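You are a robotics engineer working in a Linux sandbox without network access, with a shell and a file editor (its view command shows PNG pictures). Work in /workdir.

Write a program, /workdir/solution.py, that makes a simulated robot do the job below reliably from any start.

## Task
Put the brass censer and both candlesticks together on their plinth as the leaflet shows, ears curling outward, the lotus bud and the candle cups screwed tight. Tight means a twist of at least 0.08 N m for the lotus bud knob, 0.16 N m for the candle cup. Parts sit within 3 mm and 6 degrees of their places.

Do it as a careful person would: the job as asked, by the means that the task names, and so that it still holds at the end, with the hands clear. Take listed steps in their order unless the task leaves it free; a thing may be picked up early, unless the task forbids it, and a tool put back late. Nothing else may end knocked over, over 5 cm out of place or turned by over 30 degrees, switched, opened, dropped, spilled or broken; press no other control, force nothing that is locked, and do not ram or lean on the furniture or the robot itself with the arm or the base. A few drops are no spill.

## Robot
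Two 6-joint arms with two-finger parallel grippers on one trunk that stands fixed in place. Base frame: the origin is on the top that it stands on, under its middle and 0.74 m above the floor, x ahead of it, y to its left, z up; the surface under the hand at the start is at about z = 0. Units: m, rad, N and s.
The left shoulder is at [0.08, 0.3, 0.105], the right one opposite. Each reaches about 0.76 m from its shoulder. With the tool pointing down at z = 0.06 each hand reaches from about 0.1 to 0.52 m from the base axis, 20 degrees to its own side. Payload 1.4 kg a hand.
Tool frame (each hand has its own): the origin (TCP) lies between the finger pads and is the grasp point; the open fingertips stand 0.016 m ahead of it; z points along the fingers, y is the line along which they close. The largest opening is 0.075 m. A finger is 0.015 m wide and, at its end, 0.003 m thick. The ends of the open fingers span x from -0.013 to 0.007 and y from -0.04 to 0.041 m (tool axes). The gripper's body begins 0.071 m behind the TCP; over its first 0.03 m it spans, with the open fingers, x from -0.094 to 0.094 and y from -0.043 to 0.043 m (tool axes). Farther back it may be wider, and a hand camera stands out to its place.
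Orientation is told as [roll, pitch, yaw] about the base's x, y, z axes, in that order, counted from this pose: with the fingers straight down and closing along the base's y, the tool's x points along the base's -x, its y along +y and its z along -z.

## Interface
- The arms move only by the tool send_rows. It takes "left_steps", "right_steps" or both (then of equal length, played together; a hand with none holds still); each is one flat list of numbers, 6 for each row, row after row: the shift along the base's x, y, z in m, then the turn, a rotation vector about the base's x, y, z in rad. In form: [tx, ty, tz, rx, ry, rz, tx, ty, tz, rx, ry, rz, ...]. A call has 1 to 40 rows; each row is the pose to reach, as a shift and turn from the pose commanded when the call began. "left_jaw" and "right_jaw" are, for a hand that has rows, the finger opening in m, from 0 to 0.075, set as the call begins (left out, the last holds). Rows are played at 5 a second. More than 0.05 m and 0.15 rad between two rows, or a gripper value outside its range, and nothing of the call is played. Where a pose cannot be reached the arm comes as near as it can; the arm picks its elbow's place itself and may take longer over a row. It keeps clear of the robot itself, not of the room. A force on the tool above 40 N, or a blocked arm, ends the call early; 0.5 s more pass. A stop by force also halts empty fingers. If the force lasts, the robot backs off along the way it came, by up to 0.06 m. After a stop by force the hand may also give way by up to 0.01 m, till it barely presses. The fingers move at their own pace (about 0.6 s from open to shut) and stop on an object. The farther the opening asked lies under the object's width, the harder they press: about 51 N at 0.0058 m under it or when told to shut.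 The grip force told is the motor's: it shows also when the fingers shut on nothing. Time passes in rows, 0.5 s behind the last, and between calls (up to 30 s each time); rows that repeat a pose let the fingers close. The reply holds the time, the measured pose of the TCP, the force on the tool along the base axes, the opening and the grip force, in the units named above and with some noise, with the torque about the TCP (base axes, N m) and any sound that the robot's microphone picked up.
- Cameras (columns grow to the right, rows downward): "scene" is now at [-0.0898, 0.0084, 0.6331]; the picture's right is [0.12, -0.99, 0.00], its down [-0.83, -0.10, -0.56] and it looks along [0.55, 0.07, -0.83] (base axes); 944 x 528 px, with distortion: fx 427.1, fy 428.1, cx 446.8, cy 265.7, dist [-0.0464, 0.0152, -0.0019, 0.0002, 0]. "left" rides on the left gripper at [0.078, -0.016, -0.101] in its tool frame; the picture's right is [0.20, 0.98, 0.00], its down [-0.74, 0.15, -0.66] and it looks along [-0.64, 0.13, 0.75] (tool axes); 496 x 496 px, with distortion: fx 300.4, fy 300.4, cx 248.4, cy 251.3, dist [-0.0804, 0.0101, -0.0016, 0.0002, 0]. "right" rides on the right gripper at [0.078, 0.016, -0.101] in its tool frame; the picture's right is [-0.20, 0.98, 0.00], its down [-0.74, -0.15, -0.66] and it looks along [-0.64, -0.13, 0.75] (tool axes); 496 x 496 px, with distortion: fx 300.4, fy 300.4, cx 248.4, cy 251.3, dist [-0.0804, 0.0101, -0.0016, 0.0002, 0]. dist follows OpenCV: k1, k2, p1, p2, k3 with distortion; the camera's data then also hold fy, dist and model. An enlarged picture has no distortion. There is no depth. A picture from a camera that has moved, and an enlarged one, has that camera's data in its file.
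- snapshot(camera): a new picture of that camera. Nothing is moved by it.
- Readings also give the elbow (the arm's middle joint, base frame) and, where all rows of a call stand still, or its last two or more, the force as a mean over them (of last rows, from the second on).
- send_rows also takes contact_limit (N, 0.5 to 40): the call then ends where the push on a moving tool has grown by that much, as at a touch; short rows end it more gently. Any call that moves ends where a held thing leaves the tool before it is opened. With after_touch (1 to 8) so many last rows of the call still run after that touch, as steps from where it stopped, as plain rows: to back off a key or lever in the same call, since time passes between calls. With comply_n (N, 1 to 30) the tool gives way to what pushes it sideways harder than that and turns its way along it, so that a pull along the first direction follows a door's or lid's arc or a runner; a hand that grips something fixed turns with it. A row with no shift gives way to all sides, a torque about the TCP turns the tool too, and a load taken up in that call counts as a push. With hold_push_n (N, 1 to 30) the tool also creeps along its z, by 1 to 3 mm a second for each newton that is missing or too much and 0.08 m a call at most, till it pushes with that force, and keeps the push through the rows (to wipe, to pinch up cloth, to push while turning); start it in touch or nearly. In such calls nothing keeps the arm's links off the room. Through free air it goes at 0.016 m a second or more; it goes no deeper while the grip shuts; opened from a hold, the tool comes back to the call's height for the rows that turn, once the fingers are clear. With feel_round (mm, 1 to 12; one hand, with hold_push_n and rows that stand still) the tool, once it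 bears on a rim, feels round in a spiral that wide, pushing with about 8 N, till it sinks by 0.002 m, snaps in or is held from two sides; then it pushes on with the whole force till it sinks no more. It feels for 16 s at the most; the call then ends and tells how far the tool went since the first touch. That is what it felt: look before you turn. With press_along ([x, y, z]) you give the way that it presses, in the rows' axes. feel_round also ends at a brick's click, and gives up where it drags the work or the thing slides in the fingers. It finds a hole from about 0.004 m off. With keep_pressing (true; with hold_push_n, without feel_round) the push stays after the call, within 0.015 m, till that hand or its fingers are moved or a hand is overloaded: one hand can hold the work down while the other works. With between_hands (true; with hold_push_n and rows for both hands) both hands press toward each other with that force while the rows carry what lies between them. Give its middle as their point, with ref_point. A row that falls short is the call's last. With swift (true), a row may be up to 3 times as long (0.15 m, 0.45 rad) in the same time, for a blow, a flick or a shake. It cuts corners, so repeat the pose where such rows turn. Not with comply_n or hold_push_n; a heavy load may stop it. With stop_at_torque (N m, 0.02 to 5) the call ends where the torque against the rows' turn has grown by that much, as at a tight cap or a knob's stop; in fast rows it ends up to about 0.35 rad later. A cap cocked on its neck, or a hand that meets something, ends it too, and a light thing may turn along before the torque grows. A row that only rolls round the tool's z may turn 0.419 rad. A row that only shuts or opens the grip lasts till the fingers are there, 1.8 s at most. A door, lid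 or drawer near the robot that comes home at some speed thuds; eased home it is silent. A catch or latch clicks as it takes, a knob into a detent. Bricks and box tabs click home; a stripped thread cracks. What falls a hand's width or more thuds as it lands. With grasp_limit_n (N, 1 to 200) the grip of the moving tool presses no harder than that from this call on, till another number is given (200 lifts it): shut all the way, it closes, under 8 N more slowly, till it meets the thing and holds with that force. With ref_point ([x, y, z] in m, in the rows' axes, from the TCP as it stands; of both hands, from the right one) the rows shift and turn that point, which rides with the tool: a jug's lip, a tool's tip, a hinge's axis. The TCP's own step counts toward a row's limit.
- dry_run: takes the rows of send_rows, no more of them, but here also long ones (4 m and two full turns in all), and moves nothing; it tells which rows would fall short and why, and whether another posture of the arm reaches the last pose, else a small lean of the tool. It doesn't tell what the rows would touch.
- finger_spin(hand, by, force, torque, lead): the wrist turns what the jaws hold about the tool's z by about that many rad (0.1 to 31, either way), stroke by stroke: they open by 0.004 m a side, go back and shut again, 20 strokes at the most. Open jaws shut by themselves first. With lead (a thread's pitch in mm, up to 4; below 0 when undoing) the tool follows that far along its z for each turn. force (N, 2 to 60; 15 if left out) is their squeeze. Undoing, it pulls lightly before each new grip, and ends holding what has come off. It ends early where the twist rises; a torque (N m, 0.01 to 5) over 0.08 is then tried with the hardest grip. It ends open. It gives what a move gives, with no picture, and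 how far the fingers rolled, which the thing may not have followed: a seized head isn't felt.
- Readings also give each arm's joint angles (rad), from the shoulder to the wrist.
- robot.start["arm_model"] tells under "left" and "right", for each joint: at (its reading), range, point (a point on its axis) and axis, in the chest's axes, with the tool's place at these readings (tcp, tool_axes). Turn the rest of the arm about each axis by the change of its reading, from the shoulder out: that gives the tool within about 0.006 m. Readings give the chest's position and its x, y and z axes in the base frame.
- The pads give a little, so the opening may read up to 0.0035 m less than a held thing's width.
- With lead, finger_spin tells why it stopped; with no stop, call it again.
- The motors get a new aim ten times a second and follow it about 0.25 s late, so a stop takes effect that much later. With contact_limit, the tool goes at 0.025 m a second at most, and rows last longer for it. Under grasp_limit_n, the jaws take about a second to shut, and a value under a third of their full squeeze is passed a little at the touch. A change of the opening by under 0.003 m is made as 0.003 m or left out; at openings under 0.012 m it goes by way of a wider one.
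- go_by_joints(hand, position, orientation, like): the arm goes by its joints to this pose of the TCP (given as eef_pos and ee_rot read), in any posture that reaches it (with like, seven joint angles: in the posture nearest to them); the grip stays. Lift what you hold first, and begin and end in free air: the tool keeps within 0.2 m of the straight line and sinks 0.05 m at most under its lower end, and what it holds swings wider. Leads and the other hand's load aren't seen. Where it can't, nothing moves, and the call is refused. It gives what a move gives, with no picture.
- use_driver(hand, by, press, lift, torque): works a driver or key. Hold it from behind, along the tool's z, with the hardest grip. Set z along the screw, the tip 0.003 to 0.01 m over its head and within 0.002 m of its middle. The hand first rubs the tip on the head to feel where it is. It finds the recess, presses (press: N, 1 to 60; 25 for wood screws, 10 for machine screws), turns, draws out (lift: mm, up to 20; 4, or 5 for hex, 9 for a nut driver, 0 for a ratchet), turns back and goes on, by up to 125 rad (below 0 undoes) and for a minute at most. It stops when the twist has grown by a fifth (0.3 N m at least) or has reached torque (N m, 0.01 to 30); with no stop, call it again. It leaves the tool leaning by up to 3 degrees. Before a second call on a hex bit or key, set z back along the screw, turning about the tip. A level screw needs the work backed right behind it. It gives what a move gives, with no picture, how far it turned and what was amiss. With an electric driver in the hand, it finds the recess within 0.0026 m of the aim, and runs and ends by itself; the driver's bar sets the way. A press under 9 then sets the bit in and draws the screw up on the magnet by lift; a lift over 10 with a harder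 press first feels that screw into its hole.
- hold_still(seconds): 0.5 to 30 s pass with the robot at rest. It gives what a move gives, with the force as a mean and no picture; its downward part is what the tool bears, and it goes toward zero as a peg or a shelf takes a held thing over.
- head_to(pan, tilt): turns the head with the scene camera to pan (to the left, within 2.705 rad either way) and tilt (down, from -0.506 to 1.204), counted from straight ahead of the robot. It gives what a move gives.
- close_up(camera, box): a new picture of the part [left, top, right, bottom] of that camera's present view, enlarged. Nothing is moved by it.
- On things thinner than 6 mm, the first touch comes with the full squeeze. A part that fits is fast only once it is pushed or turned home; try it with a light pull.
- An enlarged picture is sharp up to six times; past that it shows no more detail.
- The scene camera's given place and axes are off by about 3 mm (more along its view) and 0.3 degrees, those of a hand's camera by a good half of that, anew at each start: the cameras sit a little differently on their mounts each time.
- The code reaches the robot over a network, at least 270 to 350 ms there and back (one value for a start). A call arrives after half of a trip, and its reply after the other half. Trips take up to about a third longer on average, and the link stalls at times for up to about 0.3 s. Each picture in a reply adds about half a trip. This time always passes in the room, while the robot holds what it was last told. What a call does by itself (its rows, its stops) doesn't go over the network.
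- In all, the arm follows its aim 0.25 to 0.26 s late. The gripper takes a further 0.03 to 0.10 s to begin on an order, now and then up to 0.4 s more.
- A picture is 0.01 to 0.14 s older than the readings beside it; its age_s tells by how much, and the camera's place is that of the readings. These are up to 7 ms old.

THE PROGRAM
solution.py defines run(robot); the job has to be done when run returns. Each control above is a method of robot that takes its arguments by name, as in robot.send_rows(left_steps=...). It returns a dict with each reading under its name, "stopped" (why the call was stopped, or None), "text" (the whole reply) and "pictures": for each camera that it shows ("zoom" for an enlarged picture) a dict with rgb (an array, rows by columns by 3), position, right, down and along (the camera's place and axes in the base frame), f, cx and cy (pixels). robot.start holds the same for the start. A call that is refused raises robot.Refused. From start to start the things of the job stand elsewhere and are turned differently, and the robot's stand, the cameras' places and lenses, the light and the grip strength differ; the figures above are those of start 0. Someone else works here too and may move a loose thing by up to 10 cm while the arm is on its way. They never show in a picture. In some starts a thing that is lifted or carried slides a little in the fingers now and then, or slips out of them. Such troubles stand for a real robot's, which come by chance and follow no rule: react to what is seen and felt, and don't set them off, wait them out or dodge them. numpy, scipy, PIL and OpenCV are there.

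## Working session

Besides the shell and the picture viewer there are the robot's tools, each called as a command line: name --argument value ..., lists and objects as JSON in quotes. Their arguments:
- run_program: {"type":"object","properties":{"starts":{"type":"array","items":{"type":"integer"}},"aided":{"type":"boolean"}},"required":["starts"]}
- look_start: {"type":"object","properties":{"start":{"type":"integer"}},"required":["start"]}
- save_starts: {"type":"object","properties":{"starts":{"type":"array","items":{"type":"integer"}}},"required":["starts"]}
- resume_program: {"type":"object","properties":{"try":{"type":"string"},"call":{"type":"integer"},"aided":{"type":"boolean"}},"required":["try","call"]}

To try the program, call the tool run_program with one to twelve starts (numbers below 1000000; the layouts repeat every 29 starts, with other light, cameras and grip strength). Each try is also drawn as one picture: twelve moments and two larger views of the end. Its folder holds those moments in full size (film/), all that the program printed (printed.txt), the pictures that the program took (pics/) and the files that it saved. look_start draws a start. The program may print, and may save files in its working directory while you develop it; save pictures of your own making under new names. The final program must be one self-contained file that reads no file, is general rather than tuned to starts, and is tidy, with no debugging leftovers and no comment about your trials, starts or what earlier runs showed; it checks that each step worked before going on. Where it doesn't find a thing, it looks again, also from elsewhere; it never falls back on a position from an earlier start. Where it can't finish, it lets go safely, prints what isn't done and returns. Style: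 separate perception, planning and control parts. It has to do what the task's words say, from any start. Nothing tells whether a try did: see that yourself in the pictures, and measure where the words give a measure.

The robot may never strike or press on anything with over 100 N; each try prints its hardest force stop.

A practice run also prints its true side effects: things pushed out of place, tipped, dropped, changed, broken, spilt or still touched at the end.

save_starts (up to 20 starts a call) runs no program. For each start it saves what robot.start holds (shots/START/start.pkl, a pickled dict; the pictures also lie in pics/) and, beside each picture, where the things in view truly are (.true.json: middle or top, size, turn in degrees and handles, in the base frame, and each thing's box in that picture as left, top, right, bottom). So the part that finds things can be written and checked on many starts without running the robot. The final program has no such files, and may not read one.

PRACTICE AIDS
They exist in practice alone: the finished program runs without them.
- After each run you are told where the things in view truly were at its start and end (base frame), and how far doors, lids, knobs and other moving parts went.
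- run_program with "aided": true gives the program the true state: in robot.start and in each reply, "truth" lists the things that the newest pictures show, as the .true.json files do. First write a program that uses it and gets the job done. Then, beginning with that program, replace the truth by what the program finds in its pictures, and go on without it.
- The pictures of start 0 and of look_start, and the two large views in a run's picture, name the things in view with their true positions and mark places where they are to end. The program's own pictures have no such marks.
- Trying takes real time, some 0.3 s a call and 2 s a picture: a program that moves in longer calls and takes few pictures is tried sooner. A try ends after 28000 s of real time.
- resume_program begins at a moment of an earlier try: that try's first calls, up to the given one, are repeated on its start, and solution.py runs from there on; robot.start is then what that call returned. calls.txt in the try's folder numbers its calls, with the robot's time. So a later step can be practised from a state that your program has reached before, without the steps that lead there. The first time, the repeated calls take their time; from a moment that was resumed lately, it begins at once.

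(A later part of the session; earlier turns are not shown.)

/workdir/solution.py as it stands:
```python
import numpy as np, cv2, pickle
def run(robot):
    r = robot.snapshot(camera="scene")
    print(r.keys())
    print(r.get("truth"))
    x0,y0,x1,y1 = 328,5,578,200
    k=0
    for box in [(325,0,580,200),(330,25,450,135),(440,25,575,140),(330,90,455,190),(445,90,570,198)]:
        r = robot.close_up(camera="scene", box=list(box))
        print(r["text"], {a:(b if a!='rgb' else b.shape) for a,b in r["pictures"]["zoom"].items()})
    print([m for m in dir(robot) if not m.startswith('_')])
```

View /workdir/runs/003_start0/pics/003_zoom.png

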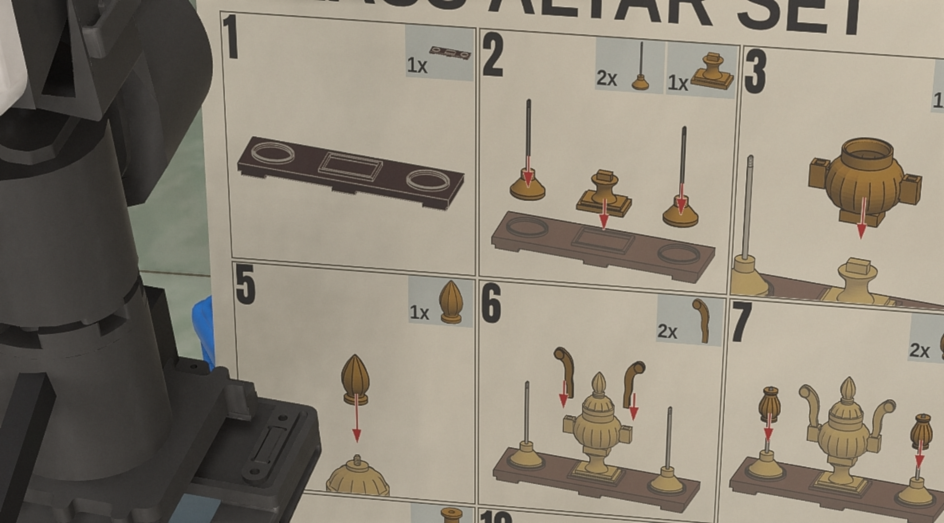

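View /workdir/runs/003_start0/pics/004_zoom.png

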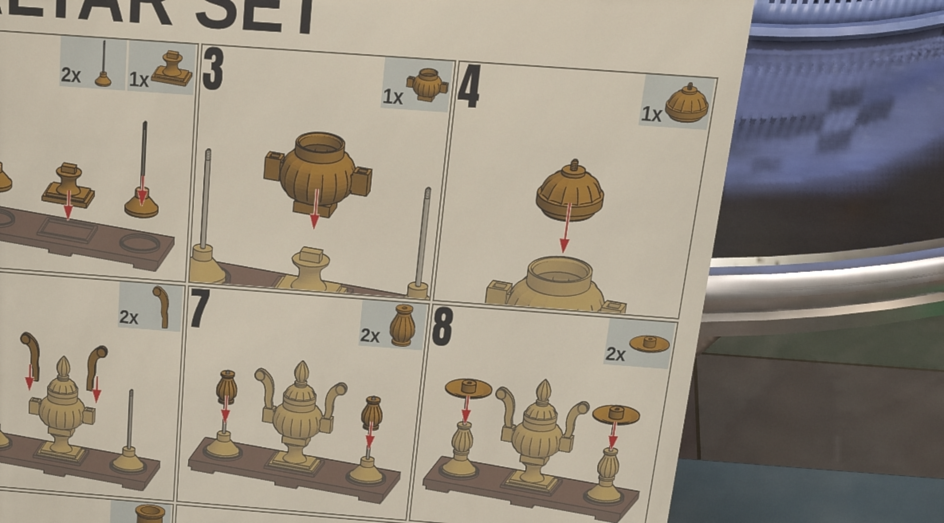

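View /workdir/runs/003_start0/pics/005_zoom.png

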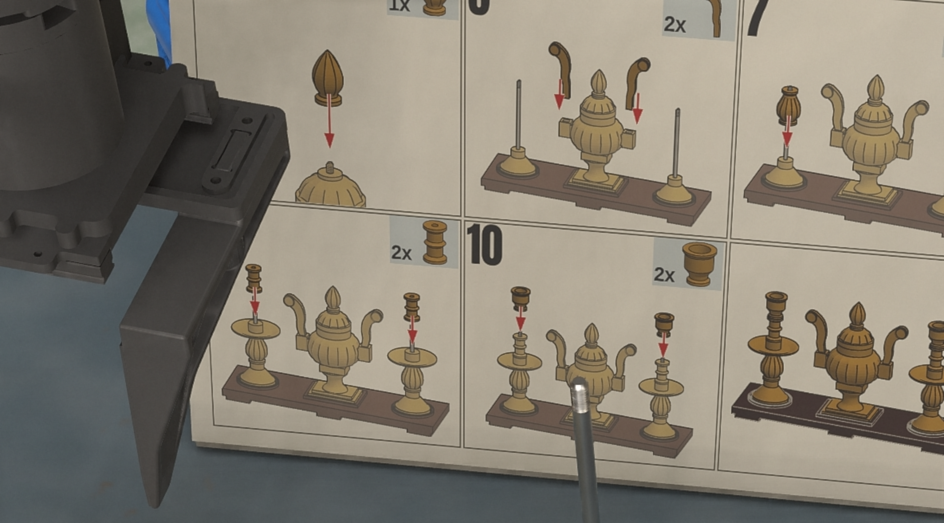

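View /workdir/runs/003_start0/pics/006_zoom.png

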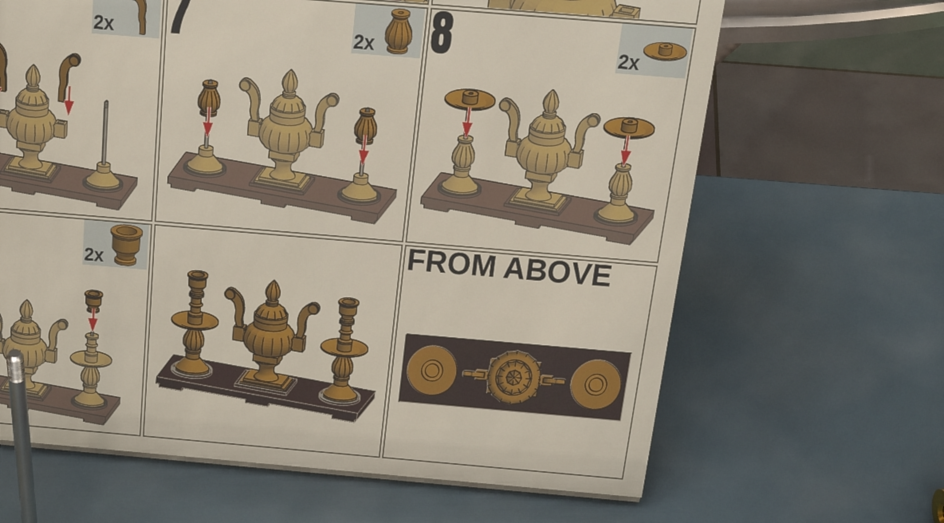

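View /workdir/runs/003_start0/film.png

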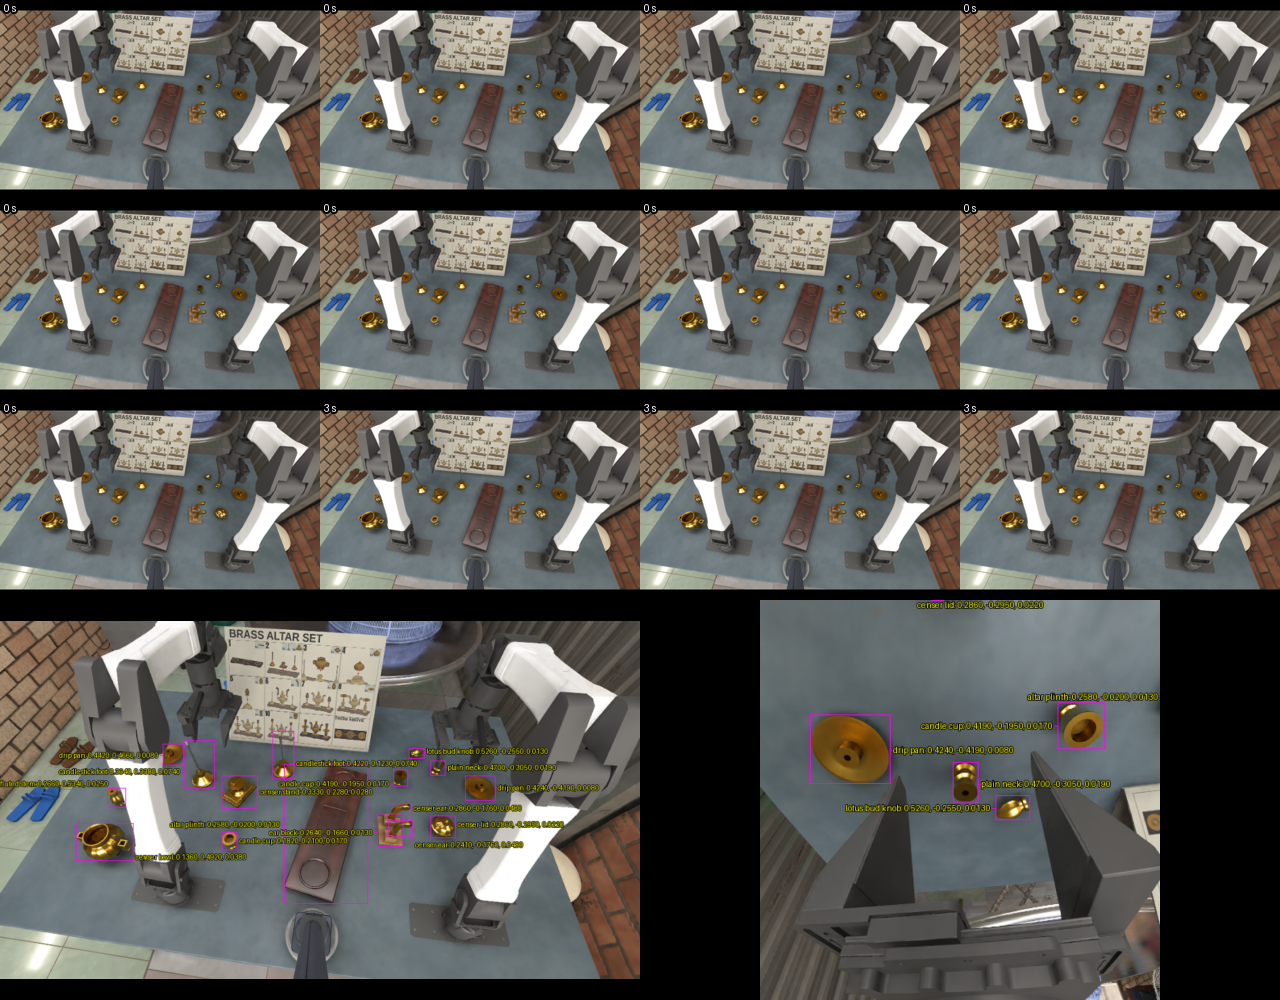

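```bash
cd /workdir; cat > /tmp/tab.py <<'EOF'
import json, pickle, numpy as np
short={'altar plinth':'PL','censer stand':'st','censer bowl':'bo','censer ear':'ea','censer lid':'li','candlestick foot':'fo','fluted stem':'sm','drip pan':'pa','plain neck':'ne','lotus bud knob':'kn','candle cup':'cu','ear block':'eb'}
sizes={}
for i in range(29):
    T={}
    for c in ['scene','left','right']:
        for t in json.load(open(f'shots/{i}/pics/000_{c}.true.json'))['things']:
            T[(t['name'],tuple(t['centre']))]=t
    s=''
    for k in sorted(T):
        t=T[k]
        sizes.setdefault(t['name'],set()).add((tuple(t['size']),t['tilt'],tuple(t['foot_top_z'])))
        n=short.get(t['name'],t['name'])
        if n=='ea': continue
        s+=f"{n}({t['centre'][0]*100:.0f},{t['centre'][1]*100:.0f}"+(f",{t['yaw']:.0f}" if n in('PL','kn','eb','bo') else '')+") "
    print(i,len(T),s)
for k,v in sizes.items(): print(k,v)
EOF
python3 /tmp/tab.py
```

```text
0 16 PL(26,-2,-12) cu(18,21) cu(42,-20) fo(36,34) fo(42,12) bo(14,49,87) li(29,-30) st(33,23) pa(42,-42) pa(44,47) eb(26,-17,-89) sm(27,53) kn(53,-26,107) ne(47,-30) 
1 16 PL(28,-15,-76) cu(26,27) fo(44,25) fo(46,-25) bo(25,16,103) li(14,-41) st(46,-14) pa(39,13) pa(42,-47) sm(16,-62) sm(18,29) kn(17,-51,-56) ne(33,-57) ne(52,14) 
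2 16 PL(32,36,7) cu(20,78) fo(46,67) fo(46,13) bo(29,56,-7) li(20,-17) st(32,14) pa(51,56) pa(59,-7) sm(14,64) sm(16,13) kn(43,6,-92) ne(12,47) ne(34,-8) 
3 16 PL(31,-5,-89) cu(33,43) cu(54,-27) fo(15,4) fo(43,-14) bo(39,20,179) st(42,2) pa(33,34) pa(39,-33) eb(28,-31,-64) sm(15,-13) kn(16,-31,-56) ne(22,19) ne(47,-48) 
4 16 PL(31,17,-88) cu(20,57) fo(42,41) fo(43,6) bo(47,60,2) li(40,-8) st(42,18) pa(22,45) pa(30,-24) sm(8,-8) sm(10,62) kn(20,-34,-65) ne(26,58) ne(51,-16) 
5 16 PL(28,-11,-86) cu(41,-48) cu(45,30) fo(12,-42) fo(33,13) bo(33,38,-65) li(33,-69) st(42,-21) pa(50,16) pa(55,-44) eb(28,-35,-74) sm(5,15) ne(16,-22) ne(37,-6) 
6 16 PL(29,8,-89) cu(32,56) cu(34,-40) fo(41,6) fo(45,-6) bo(32,32,-180) li(28,-19) st(12,2) pa(39,-24) pa(52,44) sm(28,-40) kn(54,-23,-42) ne(39,-15) ne(43,49) 
7 16 PL(29,-23,-90) cu(38,23) cu(43,-46) fo(15,-16) fo(42,-7) bo(14,11,131) li(27,-71) st(42,-30) pa(3,-44) pa(29,7) sm(36,-60) sm(50,2) kn(12,-49,41) ne(40,8) ne(48,-53) 
8 16 PL(22,-9,-91) cu(36,16) fo(36,-28) fo(45,-8) bo(16,18,28) li(29,-48) st(34,-16) pa(46,-28) pa(50,23) sm(27,36) sm(41,-62) kn(47,-20,-110) ne(13,-48) ne(54,15) 
9 16 PL(27,0,-90) cu(43,42) cu(48,-24) fo(15,4) fo(40,-34) bo(22,31,-78) li(17,-43) st(45,1) pa(54,40) pa(56,-37) eb(32,-24,-79) sm(11,-16) ne(36,31) ne(38,-16) 
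10 16 PL(26,8,-87) cu(40,42) fo(38,1) fo(40,23) bo(45,58,-62) li(15,-23) st(44,9) pa(39,-11) pa(55,35) sm(27,39) sm(32,-37) kn(12,-11,-26) ne(35,48) ne(40,-39) 
11 16 PL(25,-20,-95) cu(29,-43) cu(36,32) fo(39,-13) fo(42,-36) bo(26,6,19) li(11,-17) st(41,-25) pa(35,-58) pa(40,5) sm(19,-59) sm(26,30) ne(1,-52) ne(19,25) 
12 16 PL(27,5,-94) cu(33,-46) cu(45,51) fo(11,9) fo(56,34) bo(32,37,-58) li(36,-38) st(41,6) pa(45,17) pa(46,-23) sm(6,-14) kn(41,-8,-23) ne(18,59) ne(33,-28) 
13 16 PL(30,-5,76) cu(13,-52) cu(41,38) fo(37,-29) fo(61,32) bo(22,27,-8) li(57,-35) st(46,-11) pa(42,26) pa(46,-24) eb(28,-29,-91) kn(17,-30,-122) ne(11,-17) ne(32,24) 
14 16 PL(15,14,7) cu(39,54) fo(17,-4) fo(51,39) bo(18,43,-132) li(5,-16) st(32,-1) pa(34,-14) pa(35,40) sm(24,-27) sm(48,51) kn(39,-24,55) ne(36,-36) ne(40,48) 
15 16 PL(27,16,-88) cu(43,52) fo(43,28) fo(44,4) bo(19,45,81) li(10,-10) st(42,16) pa(38,41) pa(45,-8) sm(11,59) sm(14,4) kn(44,-19,-60) ne(21,57) ne(25,-33) 
16 16 PL(29,5,79) cu(46,36) fo(43,24) fo(46,1) bo(15,54,163) li(28,-44) st(18,32) pa(35,37) pa(46,-21) sm(9,-15) sm(24,41) kn(24,-20,-141) ne(16,43) ne(50,-41) 
17 16 PL(32,-6,-82) cu(15,45) fo(9,-12) fo(19,-6) bo(19,24,-69) li(17,-43) st(40,-32) pa(38,20) pa(49,-46) sm(38,-44) sm(44,33) kn(44,-11,-96) ne(13,-50) ne(46,19) 
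18 16 PL(30,16,-91) cu(53,53) fo(9,8) fo(43,28) bo(28,51,-70) li(57,-18) st(40,14) pa(37,-17) pa(46,40) sm(12,50) sm(44,-8) kn(40,4,87) ne(50,60) ne(53,-9) 
19 16 PL(29,-13,-90) cu(35,18) cu(48,-44) fo(39,-22) fo(56,12) bo(22,20,-156) li(34,-50) st(10,-17) pa(40,-40) pa(44,-4) sm(22,32) kn(15,-57,-158) ne(31,-59) ne(60,24) 
20 16 PL(29,26,-92) cu(10,47) fo(13,12) fo(50,57) bo(31,54,107) li(10,-8) st(46,33) pa(35,74) pa(50,-6) sm(11,56) sm(28,-27) kn(17,5,-7) ne(4,54) ne(43,20) 
21 16 PL(28,5,-89) cu(31,34) fo(13,10) fo(46,-8) bo(30,54,128) li(13,-6) st(41,13) pa(32,-43) pa(43,28) sm(30,43) sm(38,-15) kn(16,-19,178) ne(53,36) ne(54,-15) 
22 16 PL(29,7,-88) cu(56,38) fo(13,2) fo(44,-8) bo(33,35,-90) li(38,-38) st(46,12) pa(18,49) pa(38,-19) eb(17,-18,-97) sm(19,-26) kn(21,-34,26) ne(29,-26) ne(47,46) 
23 16 PL(29,-2,-87) cu(19,-31) cu(50,41) fo(16,-0) fo(46,15) bo(29,24,15) li(28,-53) st(43,-2) pa(31,-28) pa(53,28) sm(32,-43) sm(37,39) kn(41,-20,82) ne(44,46) 
24 16 PL(30,28,-86) cu(19,78) fo(18,33) fo(56,51) bo(30,57,-79) li(30,-5) st(43,19) pa(19,-18) pa(44,49) sm(17,55) sm(39,-14) kn(45,-4,-19) ne(3,56) ne(47,-10) 
25 16 PL(25,-21,-93) cu(44,-7) fo(35,20) fo(44,-34) bo(35,6,-87) li(21,-71) st(40,-17) pa(47,8) pa(48,-64) sm(12,5) sm(43,-51) kn(6,-47,-141) ne(35,31) ne(55,-49) 
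26 16 PL(29,27,-89) cu(26,-6) fo(15,56) fo(42,14) bo(59,64,130) li(3,13) st(41,25) pa(36,1) pa(42,39) sm(31,-13) sm(45,57) kn(49,16,23) ne(21,75) ne(32,-19) 
27 16 PL(28,14,-90) cu(31,48) fo(39,9) fo(40,27) bo(15,43,108) li(30,-10) st(39,37) pa(43,-33) pa(47,48) sm(47,-18) sm(55,57) kn(17,13,-132) ne(28,63) ne(46,2) 
28 16 PL(29,7,-90) cu(40,52) fo(16,14) fo(54,-32) bo(23,40,-76) li(26,-42) st(45,15) pa(38,-20) pa(42,28) sm(24,58) sm(39,-31) kn(32,-31,-104) ne(17,24) ne(56,-14) 
altar plinth {((0.36, 0.11, 0.025), 0, (0.0, 0.025))}
candle cup {((0.034, 0.034, 0.034), 0, (0.0, 0.034))}
candlestick foot {((0.058, 0.058, 0.148), 0, (0.0, 0.148))}
censer bowl {((0.123, 0.088, 0.075), 0, (0.0, 0.075))}
censer ear {((0.035, 0.01, 0.084), 3, (0.005, 0.09))}
censer lid {((0.057, 0.057, 0.043), 0, (0.0, 0.043))}
censer stand {((0.08, 0.056, 0.055), 0, (0.0, 0.055))}
drip pan {((0.08, 0.08, 0.016), 0, (0.0, 0.016))}
ear block {((0.056, 0.075, 0.026), 0, (0.0, 0.026))}
fluted stem {((0.037, 0.037, 0.05), 0, (0.0, 0.05))}
lotus bud knob {((0.025, 0.025, 0.04), 84, (-0.002, 0.028)), ((0.025, 0.025, 0.04), 85, (-0.005, 0.03)), ((0.025, 0.025, 0.04), 84, (-0.002, 0.027))}
plain neck {((0.025, 0.025, 0.038), 0, (0.0, 0.038))}
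```

```bash
mkdir -p /workdir/dev; cd /workdir/dev; cat > kin.py <<'EOF'
import numpy as np
from scipy.spatial.transform import Rotation as Rot
LIM=np.array([[-2.58309,3.01942],[-1.53589,2.05949],[0.03491,3.05433],[-1.53589,1.53589],[0.03491,3.10669],[-2.05949,2.05949]])
L1,LF,OF,L4,L5,OX=0.264,0.245,0.06,0.0739,0.1663,0.044
Z0=0.1051
DOWN=np.diag([-1.,1,-1])
def Rx(a): c,s=np.cos(a),np.sin(a); return np.array([[1,0,0],[0,c,-s],[0,s,c]])
def Ry(a): c,s=np.cos(a),np.sin(a); return np.array([[c,0,s],[0,1,0],[-s,0,c]])
def Rz(a): c,s=np.cos(a),np.sin(a); return np.array([[c,-s,0],[s,c,0],[0,0,1]])
def fk(q,side):
    s=1 if side=='left' else -1
    R=Rz(-s*q[0]); p=np.array([0.06,0.3*s,Z0])+R@[0.02,0,0]
    R=R@Ry(q[1]); p=p+R@[0,0,L1]
    R=R@Ry(q[2]); p=p+R@[-OF,0,LF]
    R=R@Ry(q[3]); p=p+R@[0,0,L4]
    R=R@Rx(-s*(q[4]-np.pi/2))@Rz(-s*q[5])
    return p+R@[OX,0,L5],R
def ik(p,R,side):
    s=1 if side=='left' else -1
    W=p-R@[OX,0,L5]
    d=W[:2]-[0.06,0.3*s]; a=np.arctan2(d[1],d[0]); r=np.hypot(*d)-0.02
    M=Rz(-a)@R; z=M[:,2]
    t=np.arctan2(z[0],z[2])%(2*np.pi)
    q5=np.arcsin(-z[1])
    N=(Ry(t)@Rx(q5)).T@M; q6=np.arctan2(N[1,0],N[0,0])
    u,v=r-L4*np.sin(t),W[2]-Z0-L4*np.cos(t)
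    L2=np.hypot(LF,OF); c=(u*u+v*v-L1*L1-L2*L2)/(2*L1*L2)
    if abs(c)>1: return None
    e=np.arccos(c); q2=np.arctan2(u,v)-np.arctan2(L2*np.sin(e),L1+L2*c); q3=e+np.arctan2(OF,LF)
    return np.array([-s*a,q2,q3,t-q2-q3,np.pi/2-s*q5,-s*q6])
def margin(q):
    if q is None: return -1
    return min((q-LIM[:,0]).min(),(LIM[:,1]-q).min())
def read_R(rpy): return Rot.from_euler('xyz',rpy).as_matrix()@DOWN
def tool(yaw,tilt): return Rz(yaw)@Ry(-tilt)@DOWN
if __name__=='__main__':
    import pickle
    for i in range(3):
        s=pickle.load(open(f'../shots/{i}/start.pkl','rb'))
        for h in ['left','right']:
            q=np.delete(s['arm_model'][h]['at'],2); p,R=fk(q,h)
            print(np.round(p-s[h+'_eef_pos'],4),np.round(Rot.from_matrix(R@read_R(s[h+'_ee_rot']).T).as_rotvec(),3),np.round(ik(p,R,h)-q,5))
    for z in [0.02,0.06,0.1,0.14,0.16,0.18,0.2,0.22,0.25,0.3]:
        row=f'z={z:.2f} '
        for t in [-15,0,10,20,30,40,50,60,75,90]:
            rs=[r for r in np.arange(0.02,0.9,0.01) if margin(ik(np.array([0.06+r,0.3,z]),tool(0,np.radians(t)),'left'))>0.02]
            row+=f'| {t}: '+(f'{min(rs)*100:2.0f}-{max(rs)*100:2.0f} ' if rs else '  -   ')
        print(row)
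EOF
python3 kin.py
```

```text
[-0.0001 -0.      0.0003] [-0.001  0.     0.001] [-0. -0.  0. -0.  0. -0.]
[ 0.     -0.      0.0003] [-0.001 -0.001  0.   ] [ 0. -0.  0. -0.  0.  0.]
[-0.0001  0.0001  0.0003] [ 0.001 -0.001  0.   ] [ 0.  0. -0.  0.  0. -0.]
[ 0.     -0.      0.0002] [ 0.    -0.001 -0.   ] [ 0.  0. -0.  0.  0.  0.]
[-0.0002 -0.0001  0.0001] [-0.001  0.    -0.001] [ 0. -0.  0. -0.  0.  0.]
[-0.0001  0.0001  0.0001] [-0.     0.     0.001] [ 0. -0.  0. -0.  0.  0.]
z=0.02 | -15:  2-38 | 0:  2-46 | 10:  2-50 | 20:  2-55 | 30:  6-59 | 40: 11-64 | 50: 15-68 | 60: 26-71 | 75: 33-75 | 90: 51-77 
z=0.06 | -15:  2-34 | 0:  2-44 | 10:  2-49 | 20:  3-53 | 30:  5-58 | 40:  8-62 | 50: 13-67 | 60: 18-70 | 75: 31-75 | 90: 45-77 
z=0.10 | -15:  5-28 | 0:  4-40 | 10:  4-47 | 20:  4-52 | 30:  5-56 | 40:  8-61 | 50: 10-65 | 60: 16-69 | 75: 22-74 | 90: 35-77 
z=0.14 | -15:   -   | 0: 10-35 | 10:  8-43 | 20:  6-49 | 30:  5-54 | 40:  8-59 | 50: 10-64 | 60: 13-68 | 75: 20-73 | 90: 31-77 
z=0.16 | -15:   -   | 0: 14-31 | 10: 10-41 | 20:  8-48 | 30:  6-53 | 40:  8-58 | 50: 10-63 | 60: 13-67 | 75: 19-73 | 90: 24-76 
z=0.18 | -15:   -   | 0:   -   | 10: 13-38 | 20: 10-46 | 30:  8-51 | 40:  8-56 | 50: 10-61 | 60: 13-66 | 75: 17-72 | 90: 23-76 
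z=0.20 | -15:   -   | 0:   -   | 10: 18-33 | 20: 12-44 | 30:  9-50 | 40:  8-55 | 50: 10-60 | 60: 13-65 | 75: 15-71 | 90: 22-75 
z=0.22 | -15:   -   | 0:   -   | 10:   -   | 20: 15-41 | 30: 11-48 | 40:  8-54 | 50: 10-59 | 60: 13-64 | 75: 15-70 | 90: 21-75 
z=0.25 | -15:   -   | 0:   -   | 10:   -   | 20: 22-33 | 30: 14-45 | 40: 10-51 | 50: 10-57 | 60: 13-62 | 75: 15-69 | 90: 18-74 
z=0.30 | -15:   -   | 0:   -   | 10:   -   | 20:   -   | 30: 26-33 | 40: 15-45 | 50: 10-52 | 60: 13-58 | 75: 15-66 | 90: 17-71 
```

```bash
cd /workdir; cat > dev/t1.py <<'EOF'
import time
def run(robot):
    np.set_printoptions(precision=4,suppress=True,linewidth=200)
    s=robot.start
    t=time.time()
    r=robot.send_rows(right_steps=[0,0,0.02,0,0,0]*1)
    print(time.time()-t,r.keys(),r['pictures'].keys()); print(r['text'])
    t=time.time()
    r=robot.dry_run(right_steps=[0,0,0.02,0,0,0, 0,0,0.1,0,0,0]); print(time.time()-t,r)
    t=time.time()
    r=robot.go_by_joints(hand='right',position=[0.36,-0.3,0.22],orientation=[0,-0.5,0]); print(time.time()-t,r['text'],r['pictures'].keys())
    t=time.time()
    r=robot.hold_still(seconds=1); print(time.time()-t,r['text'],r['pictures'].keys())
    p=np.array([0.36,-0.3,0.22]); R=read_R([0,-0.5,0])
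    def rep(r):
        q=np.delete(r['right_joint angles'],2)
        print(r['clock'],'err mm',(r['right_eef_pos']-p)*1000,'dq',(q-ik(p,R,'right')),'F',r['right_wrist_force'],r['right_moment'])
    rep(r)
    for d in [(0.03,0,0),(-0.03,0,0),(0,0.03,0),(0,-0.03,0),(0,0,0.03),(0,0,-0.03)]+[(0,0.001,0)]*8+[(0,0,0.001)]*8:
        t=time.time()
        r=robot.send_rows(right_steps=(list(d)+[0,0,0])*1); p=p+d; print(d,round(time.time()-t,2),end=' '); rep(r)
        if max(map(abs,d))>0.01:
            r=robot.hold_still(seconds=1); rep(r)
    t=time.time()
    r=robot.head_to(pan=0,tilt=1.0); print(time.time()-t,r['text'],r['pictures'].keys())
EOF
sed '/^if __name__/,$d' dev/kin.py > solution.py; cat dev/t1.py >> solution.py
```

```text
(no output)
```

run_program --starts '[0]'

```text
start 0: the program ran to its end; ended at 40 s after 33 calls; force stops 0; side effects: none; picture: runs/004_start0/film.png
truly, at the start (base frame, m): altar plinth middle [0.258, -0.02, 0.013], turned -12.0 degrees; censer stand middle [0.333, 0.228, 0.028], turned -26.0 degrees; censer bowl middle [0.136, 0.492, 0.038], turned 87.0 degrees; censer ear middle [0.241, -0.176, 0.048], turned -89.0 degrees; censer ear middle [0.286, -0.176, 0.048], turned -89.0 degrees; censer lid middle [0.286, -0.295, 0.022], turned 179.0 degrees; candlestick foot middle [0.364, 0.338, 0.074], turned -110.0 degrees; fluted stem middle [0.266, 0.534, 0.025], turned 1.0 degrees; drip pan middle [0.442, 0.466, 0.008], turned 101.0 degrees; candlestick foot middle [0.422, 0.123, 0.074], turned 23.0 degrees; drip pan middle [0.424, -0.419, 0.008], turned 66.0 degrees; plain neck middle [0.47, -0.305, 0.019], turned 178.0 degrees; lotus bud knob middle [0.526, -0.255, 0.013], turned 107.0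 degrees; candle cup middle [0.182, 0.21, 0.017], turned 177.0 degrees; candle cup middle [0.419, -0.195, 0.017], turned -109.0 degrees; ear block middle [0.264, -0.166, 0.013], turned -89.0 degrees
truly, at the end (base frame, m): altar plinth middle [0.258, -0.02, 0.013], turned -12.0 degrees; censer stand middle [0.333, 0.228, 0.028], turned -26.0 degrees; censer bowl middle [0.136, 0.492, 0.038], turned 87.0 degrees; censer ear middle [0.241, -0.176, 0.048], turned -89.0 degrees; censer ear middle [0.286, -0.176, 0.048], turned -89.0 degrees; censer lid middle [0.286, -0.295, 0.022], turned 179.0 degrees; candlestick foot middle [0.364, 0.338, 0.074], turned -110.0 degrees; fluted stem middle [0.266, 0.534, 0.025], turned 1.0 degrees; drip pan middle [0.442, 0.466, 0.008], turned 101.0 degrees; candlestick foot middle [0.422, 0.123, 0.074], turned 23.0 degrees; drip pan middle [0.424, -0.419, 0.008], turned 66.0 degrees; plain neck middle [0.47, -0.305, 0.019], turned 178.0 degrees; lotus bud knob middle [0.526, -0.255, 0.013], turned 107.0 degrees; candle cup middle [0.182, 0.21, 0.017], turned 177.0 degrees; candle cup middle [0.419, -0.195, 0.017], turned -109.0 degrees; ear block middle [0.264, -0.166, 0.013], turned -89.0 degrees
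0.0087 -0.0022 -0.0036] F [0.5, -0.8, 1.0] [0.0, -0.02, 0.07]
(0, 0.001, 0) 0.71 26.8 err mm [ 0.1 -1.5  0.2] dq [-0.0053  0.0051 -0.0084  0.0086 -0.0041 -0.0049] F [0.9, -1.9, 1.2] [-0.03, 0.01, 0.04]
(0, 0.001, 0) 0.69 27.9 err mm [ 0.  -1.1  0.3] dq [-0.0062  0.005  -0.0083  0.0086 -0.0039 -0.0043] F [1.8, 0.5, 0.8] [0.01, 0.0, 0.03]
(0, 0.001, 0) 1.02 28.9 err mm [ 0.1 -1.1  0.2] dq [-0.006   0.0049 -0.0082  0.0086 -0.0058 -0.0047] F [1.2, 0.3, 1.3] [0.0, 0.02, -0.04]
(0, 0.001, 0) 0.7 29.9 err mm [-0.1 -1.2  0.1] dq [-0.0069  0.0048 -0.0081  0.0085 -0.0056 -0.0061] F [0.5, -0.3, 0.9] [-0.02, 0.02, 0.01]
(0, 0, 0.001) 0.71 31.0 err mm [ 0.  -0.4 -0.6] dq [-0.0029  0.0035 -0.0028  0.0045 -0.0046 -0.0031] F [-0.5, -0.4, -0.9] [0.0, 0.0, 0.02]
(0, 0, 0.001) 0.65 32.0 err mm [-0.1 -0.5 -1.2] dq [-0.0029  0.0021  0.0016  0.0005 -0.0046 -0.0031] F [0.3, -0.5, -0.8] [0.04, -0.01, 0.03]
(0, 0, 0.001) 0.68 33.0 err mm [-0.1 -0.5 -0.6] dq [-0.0029  0.0008 -0.      0.0024 -0.0046 -0.0031] F [-0.6, -0.5, -1.7] [0.04, 0.0, 0.03]
(0, 0, 0.001) 1.06 34.0 err mm [-0.2 -0.6  0.1] dq [-0.0029 -0.0006 -0.0006  0.0014 -0.0046 -0.0031] F [-0.9, -0.8, -1.5] [0.02, -0.02, 0.03]
(0, 0, 0.001) 0.87 35.1 err mm [-0.3 -0.4 -0.4] dq [-0.0029 -0.002   0.0018 -0.0007 -0.0046 -0.0031] F [-1.3, -0.6, -1.2] [0.0, -0.03, 0.03]
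(0, 0, 0.001) 0.85 36.1 err mm [-0.4 -0.4  0.4] dq [-0.0029 -0.0014 -0.0017  0.0023 -0.0046 -0.0031] F [-1.4, 0.1, -1.4] [0.01, -0.05, 0.0]
(0, 0, 0.001) 0.9 37.2 err mm [-0.4  0.3  0.2] dq [ 0.0001 -0.0028  0.0008  0.0002 -0.0026  0.0009] F [-1.7, -0.4, -1.4] [0.02, -0.04, 0.01]
(0, 0, 0.001) 0.78 38.2 err mm [ 0.3  0.4 -0.1] dq [-0.0009  0.0008 -0.0007  0.0012 -0.0026 -0.0011] F [-0.6, -0.8, -2.0] [0.02, -0.01, 0.0]
1.3619835376739502 clock: 39.6
left_eef_pos: [0.3972, 0.2969, 0.1262]
left_ee_rot: [0.0, 0.014, 0.0]
left_wrist_force: [0.1, 0.5, -1.0]
left_moment: [0.02, 0.02, -0.01]
left_width: 0.075
left_gripper_force: 0.1
left_joint angles: [0.007, 0.443, 0.0, 1.278, 1.435, 1.569, 0.007]
left_elbow: [0.1931, 0.2989, 0.343]
right_eef_pos: [0.3604, -0.2916, 0.2279]
right_ee_rot: [0.003, -0.499, 0.0]
right_wrist_force: [-1.0, -0.2, -0.4]
right_moment: [0.0, -0.04, 0.04]
right_width: 0.075
right_gripper_force: 0.1
right_joint angles: [0.03, -0.117, 0.0, 1.552, 1.208, 1.583, 0.026]
right_elbow: [0.0488, -0.3001, 0.3669]
chest position: [0.0, -0.0001, 0.1051]
chest axes: [[1.0, 0.0, 0.0], [0.0, 1.0, 0.0], [0.0, 0.0, 1.0]]
head pan, tilt: [-0.002, 1.0] dict_keys([])
```

```bash
cd /workdir; cat $(ls -d runs/* | tail -1)/printed.txt
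```

```text
0.7031064033508301 dict_keys(['stopped', 'text', 'clock', 'left_eef_pos', 'left_ee_rot', 'left_wrist_force', 'left_moment', 'left_width', 'left_gripper_force', 'left_joint angles', 'left_elbow', 'right_eef_pos', 'right_ee_rot', 'right_wrist_force', 'right_moment', 'right_width', 'right_gripper_force', 'right_joint angles', 'right_elbow', "right joints allow a turn about the tool's z of", 'chest position', 'chest axes', 'head pan, tilt', 'pictures']) dict_keys([])
clock: 0.9
left_eef_pos: [0.3972, 0.2969, 0.1263]
left_ee_rot: [0.0, 0.014, 0.0]
left_wrist_force: [-0.4, 0.5, -0.3]
left_moment: [0.01, 0.0, 0.0]
left_width: 0.075
left_gripper_force: 0.1
left_joint angles: [0.007, 0.443, 0.0, 1.278, 1.435, 1.569, 0.009]
left_elbow: [0.1931, 0.2989, 0.343]
right_eef_pos: [0.3931, -0.2972, 0.1468]
right_ee_rot: [0.005, 0.019, -0.003]
right_wrist_force: [-3.4, 0.6, -2.3]
right_moment: [-0.01, -0.04, 0.02]
right_width: 0.075
right_gripper_force: 0.2
right_joint angles: [0.005, 0.443, 0.0, 1.197, 1.52, 1.566, 0.009]
right_elbow: [0.1931, -0.2989, 0.3431]
right joints allow a turn about the tool's z of: [2.094, -2.094]
chest position: [0.0, -0.0001, 0.1051]
chest axes: [[1.0, 0.0, 0.0], [0.0, 1.0, 0.0], [0.0, 0.0, 1.0]]
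head pan, tilt: [0.119, 0.981]
0.27095484733581543 {'stopped': None, 'text': 'right hand would fall short: row 1, 2 (row 1: joint 4 at its end (1 is at the shoulder); short by 0.018 m and 0.0 rad; no clear posture reaches the last pose from here; it does with the tool turned by [0.367, -0.367, -0.017] rad about the base axes)', 'right hand would fall short': 'row 1, 2 (row 1: joint 4 at its end (1 is at the shoulder); short by 0.018 m and 0.0 rad; no clear posture reaches the last pose from here; it does with the tool turned by [0.367, -0.367, -0.017] rad about the base axes)', 'pictures': {}}
1.003225564956665 clock: 2.6
left_eef_pos: [0.3972, 0.2967, 0.1263]
left_ee_rot: [0.0, 0.014, 0.0]
left_wrist_force: [0.0, -0.2, 0.4]
left_moment: [0.01, 0.01, 0.04]
left_width: 0.075
left_gripper_force: 0.1
left_joint angles: [0.009, 0.443, 0.0, 1.278, 1.435, 1.569, 0.009]
left_elbow: [0.1931, 0.2989, 0.343]
right_eef_pos: [0.3618, -0.2989, 0.2232]
right_ee_rot: [0.005, -0.506, -0.004]
right_wrist_force: [0.3, -0.7, 0.2]
right_moment: [-0.01, -0.02, -0.02]
right_width: 0.075
right_gripper_force: 0.1
right_joint angles: [0.0, -0.124, 0.0, 1.58, 1.18, 1.567, 0.003]
right_elbow: [0.047, -0.3, 0.3669]
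chest position: [0.0, -0.0001, 0.1051]
chest axes: [[1.0, 0.0, 0.0], [0.0, 1.0, 0.0], [0.0, 0.0, 1.0]]
head pan, tilt: [0.119, 0.981] dict_keys([])
1.192960500717163 clock: 4.4
left_eef_pos: [0.3972, 0.2968, 0.1262]
left_ee_rot: [0.0, 0.014, 0.0]
left_wrist_force: [-1.0, -0.1, -0.2]
left_mean force: [0.0, -0.06, -0.01]
left_moment: [0.0, 0.0, 0.02]
left_width: 0.075
left_gripper_force: 0.1
left_joint angles: [0.009, 0.443, 0.0, 1.278, 1.435, 1.569, 0.009]
left_elbow: [0.1931, 0.2989, 0.343]
right_eef_pos: [0.3618, -0.2989, 0.223]
right_ee_rot: [0.005, -0.506, -0.004]
right_wrist_force: [1.9, 0.3, 1.5]
right_mean force: [1.39, 0.29, 1.91]
right_moment: [-0.01, -0.01, -0.02]
right_width: 0.075
right_gripper_force: 0.0
right_joint angles: [0.002, -0.124, 0.0, 1.581, 1.18, 1.567, 0.003]
right_elbow: [0.047, -0.3, 0.3669]
chest position: [0.0, -0.0001, 0.1051]
chest axes: [[1.0, 0.0, 0.0], [0.0, 1.0, 0.0], [0.0, 0.0, 1.0]]
head pan, tilt: [0.119, 0.981] dict_keys([])
4.4 err mm [1.8 1.1 3. ] dq [ 0.002   0.0053 -0.0156  0.0057 -0.0038  0.003 ] F [1.9, 0.3, 1.5] [-0.01, -0.01, -0.02]
(0.03, 0, 0) 0.76 5.5 err mm [-2.3  1.5 -2. ] dq [ 0.002  -0.0008  0.0065  0.0058 -0.0018  0.005 ] F [-4.0, 0.8, -3.9] [0.03, -0.06, 0.0]
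7.3 err mm [-1.5  1.  -0.7] dq [ 0.002  -0.0008  0.0015  0.0058 -0.0018  0.005 ] F [-1.1, 0.1, -1.5] [-0.02, 0.01, -0.03]
(-0.03, 0, 0) 0.73 8.3 err mm [3.3 1.8 0.5] dq [ 0.003   0.0103 -0.0116 -0.0013 -0.0018  0.005 ] F [2.0, -0.5, 1.9] [0.01, -0.01, 0.05]
10.2 err mm [3.1 1.3 0.5] dq [ 0.002   0.0093 -0.0096 -0.0013 -0.0018  0.003 ] F [1.5, 0.5, 1.3] [0.02, -0.03, 0.0]
(0, 0.03, 0) 0.74 11.2 err mm [0.  0.3 0. ] dq [-0.0024  0.0002 -0.     -0.0005 -0.005  -0.0023] F [-2.9, -1.1, -2.5] [0.03, -0.01, 0.02]
13.0 err mm [-0.1  0.9  0.1] dq [-0.0004 -0.0018 -0.     -0.0005 -0.005  -0.0003] F [0.5, -0.1, -1.3] [0.03, -0.04, 0.01]
(0, -0.03, 0) 0.69 14.0 err mm [0.2 1.3 0.2] dq [ 0.007   0.0023 -0.0036  0.0017  0.0072  0.009 ] F [0.3, 1.2, 1.5] [-0.01, -0.01, -0.05]
15.8 err mm [0.2 1.  0.1] dq [ 0.005   0.0023 -0.0036  0.0017  0.0072  0.009 ] F [1.3, 0.7, -0.1] [0.0, 0.0, -0.02]
(0, 0, 0.03) 0.71 16.8 err mm [-0.5 -0.5  0.1] dq [ 0.     -0.0047  0.0032 -0.0012  0.0032  0.003 ] F [-2.6, 0.0, -3.6] [-0.01, -0.06, -0.02]
18.7 err mm [-0.6 -0.5  0.2] dq [ 0.     -0.0047  0.0032 -0.0012  0.0052  0.003 ] F [-1.2, -0.2, -1.7] [0.01, 0.01, 0.0]
(0, 0, -0.03) 0.65 19.7 err mm [-0.8 -0.5  1.7] dq [ 0.      0.0073 -0.0156  0.0157  0.0032  0.003 ] F [3.5, 0.2, 2.7] [-0.01, 0.04, -0.01]
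21.6 err mm [-0.9 -0.3  1.5] dq [ 0.002   0.0073 -0.0156  0.0157  0.0052  0.003 ] F [0.7, -0.8, 1.6] [0.05, 0.04, -0.03]
(0, 0.001, 0) 0.76 22.7 err mm [-0.4 -0.5  1.5] dq [-0.0009  0.0073 -0.0156  0.0147  0.0034 -0.0004] F [-0.6, -0.9, -0.2] [0.01, 0.03, -0.01]
(0, 0.001, 0) 1.02 23.7 err mm [-0.3 -1.2  0.2] dq [-0.0027  0.0052 -0.0095  0.0107  0.0015 -0.0018] F [-0.8, -0.4, -2.2] [0.0, -0.02, 0.06]
(0, 0.001, 0) 0.71 24.7 err mm [ 0.  -1.1  0.2] dq [-0.0026  0.0052 -0.0085  0.0087 -0.0004 -0.0032] F [0.2, -0.2, -0.1] [-0.03, 0.02, 0.0]
(0, 0.001, 0) 0.71 25.8 err mm [ 0.1 -1.   0.2] dq [-0.0034  0.0051 -0.0084  0.0087 -0.0022 -0.0036] F [0.5, -0.8, 1.0] [0.0, -0.02, 0.07]
(0, 0.001, 0) 0.71 26.8 err mm [ 0.1 -1.5  0.2] dq [-0.0053  0.0051 -0.0084  0.0086 -0.0041 -0.0049] F [0.9, -1.9, 1.2] [-0.03, 0.01, 0.04]
(0, 0.001, 0) 0.69 27.9 err mm [ 0.  -1.1  0.3] dq [-0.0062  0.005  -0.0083  0.0086 -0.0039 -0.0043] F [1.8, 0.5, 0.8] [0.01, 0.0, 0.03]
(0, 0.001, 0) 1.02 28.9 err mm [ 0.1 -1.1  0.2] dq [-0.006   0.0049 -0.0082  0.0086 -0.0058 -0.0047] F [1.2, 0.3, 1.3] [0.0, 0.02, -0.04]
(0, 0.001, 0) 0.7 29.9 err mm [-0.1 -1.2  0.1] dq [-0.0069  0.0048 -0.0081  0.0085 -0.0056 -0.0061] F [0.5, -0.3, 0.9] [-0.02, 0.02, 0.01]
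(0, 0, 0.001) 0.71 31.0 err mm [ 0.  -0.4 -0.6] dq [-0.0029  0.0035 -0.0028  0.0045 -0.0046 -0.0031] F [-0.5, -0.4, -0.9] [0.0, 0.0, 0.02]
(0, 0, 0.001) 0.65 32.0 err mm [-0.1 -0.5 -1.2] dq [-0.0029  0.0021  0.0016  0.0005 -0.0046 -0.0031] F [0.3, -0.5, -0.8] [0.04, -0.01, 0.03]
(0, 0, 0.001) 0.68 33.0 err mm [-0.1 -0.5 -0.6] dq [-0.0029  0.0008 -0.      0.0024 -0.0046 -0.0031] F [-0.6, -0.5, -1.7] [0.04, 0.0, 0.03]
(0, 0, 0.001) 1.06 34.0 err mm [-0.2 -0.6  0.1] dq [-0.0029 -0.0006 -0.0006  0.0014 -0.0046 -0.0031] F [-0.9, -0.8, -1.5] [0.02, -0.02, 0.03]
(0, 0, 0.001) 0.87 35.1 err mm [-0.3 -0.4 -0.4] dq [-0.0029 -0.002   0.0018 -0.0007 -0.0046 -0.0031] F [-1.3, -0.6, -1.2] [0.0, -0.03, 0.03]
(0, 0, 0.001) 0.85 36.1 err mm [-0.4 -0.4  0.4] dq [-0.0029 -0.0014 -0.0017  0.0023 -0.0046 -0.0031] F [-1.4, 0.1, -1.4] [0.01, -0.05, 0.0]
(0, 0, 0.001) 0.9 37.2 err mm [-0.4  0.3  0.2] dq [ 0.0001 -0.0028  0.0008  0.0002 -0.0026  0.0009] F [-1.7, -0.4, -1.4] [0.02, -0.04, 0.01]
(0, 0, 0.001) 0.78 38.2 err mm [ 0.3  0.4 -0.1] dq [-0.0009  0.0008 -0.0007  0.0012 -0.0026 -0.0011] F [-0.6, -0.8, -2.0] [0.02, -0.01, 0.0]
1.3619835376739502 clock: 39.6
left_eef_pos: [0.3972, 0.2969, 0.1262]
left_ee_rot: [0.0, 0.014, 0.0]
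left_wrist_force: [0.1, 0.5, -1.0]
left_moment: [0.02, 0.02, -0.01]
left_width: 0.075
left_gripper_force: 0.1
left_joint angles: [0.007, 0.443, 0.0, 1.278, 1.435, 1.569, 0.007]
left_elbow: [0.1931, 0.2989, 0.343]
right_eef_pos: [0.3604, -0.2916, 0.2279]
right_ee_rot: [0.003, -0.499, 0.0]
right_wrist_force: [-1.0, -0.2, -0.4]
right_moment: [0.0, -0.04, 0.04]
right_width: 0.075
right_gripper_force: 0.1
right_joint angles: [0.03, -0.117, 0.0, 1.552, 1.208, 1.583, 0.026]
right_elbow: [0.0488, -0.3001, 0.3669]
chest position: [0.0, -0.0001, 0.1051]
chest axes: [[1.0, 0.0, 0.0], [0.0, 1.0, 0.0], [0.0, 0.0, 1.0]]
head pan, tilt: [-0.002, 1.0] dict_keys([])
```

```bash
cd /workdir; cat > dev/lib.py <<'EOF'
import json, time, pickle, cv2
np.set_printoptions(precision=4,suppress=True,linewidth=200)
CAMP={'left':np.array([0.078,-0.016,-0.101]),'right':np.array([0.078,0.016,-0.101])}
LOG=open('log.txt','w')
def log(*a): print(*a,file=LOG,flush=True)
def project(pic,P):
    P=np.atleast_2d(P)-pic['position']; z=P@pic['along']; x=P@pic['right']/z; y=P@pic['down']/z
    if 'dist' in pic:
        k1,k2,p1,p2,k3=pic['dist']; r=x*x+y*y; f=1+k1*r+k2*r*r
        x,y=x*f+2*p1*x*y+p2*(r+2*x*x),y*f+p1*(r+2*y*y)+2*p2*x*y
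    return np.c_[pic['cx']+pic['f']*x,pic['cy']+pic.get('fy',pic['f'])*y]
class Bot:
    def __init__(s,robot):
        s.r=robot; s.last=dict(robot.start); s.n=0; s.pics=dict(robot.start['pictures']); s.rec=[]
        s.cmd={h:(np.array(s.last[h+'_eef_pos']),read_R(s.last[h+'_ee_rot'])) for h in('left','right')}
    def call(s,name,**k):
        r=getattr(s.r,name)(**k); s.n+=1
        if 'left_eef_pos' in r: s.last=r
        if r.get('truth') is not None: s.truth=r['truth']
        s.rec.append(dict(n=s.n,name=name,args=k,reply={a:b for a,b in r.items() if a not in('pictures',)},pics={c:{a:b for a,b in p.items() if a!='rgb'} for c,p in r['pictures'].items()},cmd=dict(s.cmd),last={a:b for a,b in s.last.items() if a not in('pictures','text')}))
        if r['stopped']: log(s.n,name,'STOPPED',r['stopped'])
        return r
    def save(s): pickle.dump(s.rec,open('rec.pkl','wb'))
    def pose(s,h): return np.array(s.last[h+'_eef_pos']),read_R(s.last[h+'_ee_rot'])
    def q(s,h): return np.delete(s.last[h+'_joint angles'],2)
    def rows(s,h,poses,**k):
        r=None
        for i in range(0,len(poses),40):
            p0,R0=s.cmd[h]; st=[]
            for p,R in poses[i:i+40]: st+=list(p-p0)+list(Rot.from_matrix(R@R0.T).as_rotvec())
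            s.cmd[h]=(p,R)
            r=s.call('send_rows',**{h+'_steps':[float(v) for v in st]},**k)
            if r['stopped']: s.cmd[h]=s.pose(h); break
        return r
    def line(s,h,p,R=None,step=0.03,turn=0.12,hold=0,**k):
        p0,R0=s.cmd[h]; R=R0 if R is None else R; p=np.array(p,float); w=Rot.from_matrix(R@R0.T).as_rotvec()
        n=int(max(np.linalg.norm(p-p0)/step,np.linalg.norm(w)/turn))+1
        return s.rows(h,[(p0+(p-p0)*t,Rot.from_rotvec(w*t).as_matrix()@R0) for t in list(np.arange(1,n+1)/n)+[1]*hold],**k)
    def joints(s,h,q1,**k):
        q0=ik(*s.cmd[h],h)
        for n in range(1,300):
            P=[fk(q0+(q1-q0)*t,h) for t in np.arange(n+1)/n]
            if all(np.linalg.norm(a[0]-b[0])<0.045 and Rot.from_matrix(a[1]@b[1].T).magnitude()<0.14 for a,b in zip(P,P[1:])): break
        return s.rows(h,P[1:],**k)
    def go(s,h,p,R,**k):
        q=ik(np.array(p,float),R,h); assert margin(q)>0,(p,q); return s.joints(h,q,**k)
    def sync(s,h,p,R):
        s.call('go_by_joints',hand=h,position=[float(v) for v in p],orientation=[float(v) for v in Rot.from_matrix(R@DOWN.T).as_euler('xyz')]); s.cmd[h]=(np.array(p,float),R)
    def jaw(s,h,w,n=4,**k): return s.rows(h,[s.cmd[h]]*n,**{h+'_jaw':w},**k)
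    def snap(s,c):
        s.pics[c]=s.call('snapshot',camera=c)['pictures'][c]; return s.pics[c]
    def cam(s,c):
        pic=dict(s.pics[c])
        if c!='scene':
            st=s.r.start; p0=np.array(st[c+'_eef_pos']); R0=read_R(st[c+'_ee_rot']); p,R=s.pose(c); D=R@R0.T; a=st['pictures'][c]
            pic.update(position=p+D@(a['position']-p0),right=D@a['right'],down=D@a['down'],along=D@a['along'])
        return pic
    def zoom(s,c,P,rad):
        pic=s.cam(c); u=project(pic,P)[0]; H,W=pic['rgb'].shape[:2]
        r=max(rad*pic['f']/((np.array(P)-pic['position'])@pic['along']),H/12)
        u=np.clip(u,r,[W-r,H-r])
        return s.call('close_up',camera=c,box=[int(u[0]-r),int(u[1]-r),int(u[0]+r),int(u[1]+r)])['pictures']['zoom']
def azim(h,p): return np.arctan2(p[1]-(0.3 if h=='left' else -0.3),p[0]-0.06)
EOF
cat > dev/t2.py <<'EOF'
def run(robot):
    b=Bot(robot); T=robot.start['truth']
    for h in('left','right'):
        p,R=b.cmd[h]; b.line(h,p+[0,0,0.1],tool(0,0.5)); b.sync(h,p+[0,0,0.12],tool(0,0.6))
    seen=set()
    for t in T:
        if t['name'] in seen: continue
        seen.add(t['name']); c=np.array(t['centre'])
        b.zoom('scene',c,max(t['size'])*0.6); log(b.n,t['name'])
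    for h in('left','right'):
        for a in (-0.8,0,0.8):
            for (r,z,tl,dy) in [(0.3,0.2,0.3,0),(0.4,0.22,0.7,0),(0.25,0.25,0.5,0.6)]:
                sg=1 if h=='left' else -1
                b.go(h,[0.06+r*np.cos(a),sg*0.3+r*np.sin(a),z+0.02],tool(a+dy,tl+0.1)); b.snap(h)
        b.go(h,[0.3,sg*0.45,0.25],tool(sg*0.5,0.6))
    b.snap('scene')
    b.save()
EOF
cat > dev/mk.sh <<'EOF'
#!/bin/bash
cd /workdir; (sed '/^if __name__/,$d' dev/kin.py; cat dev/lib.py; cat "$@") > solution.py; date
EOF
chmod +x dev/mk.sh; dev/mk.sh dev/t2.py
```

```text
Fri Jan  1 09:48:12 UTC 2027
```

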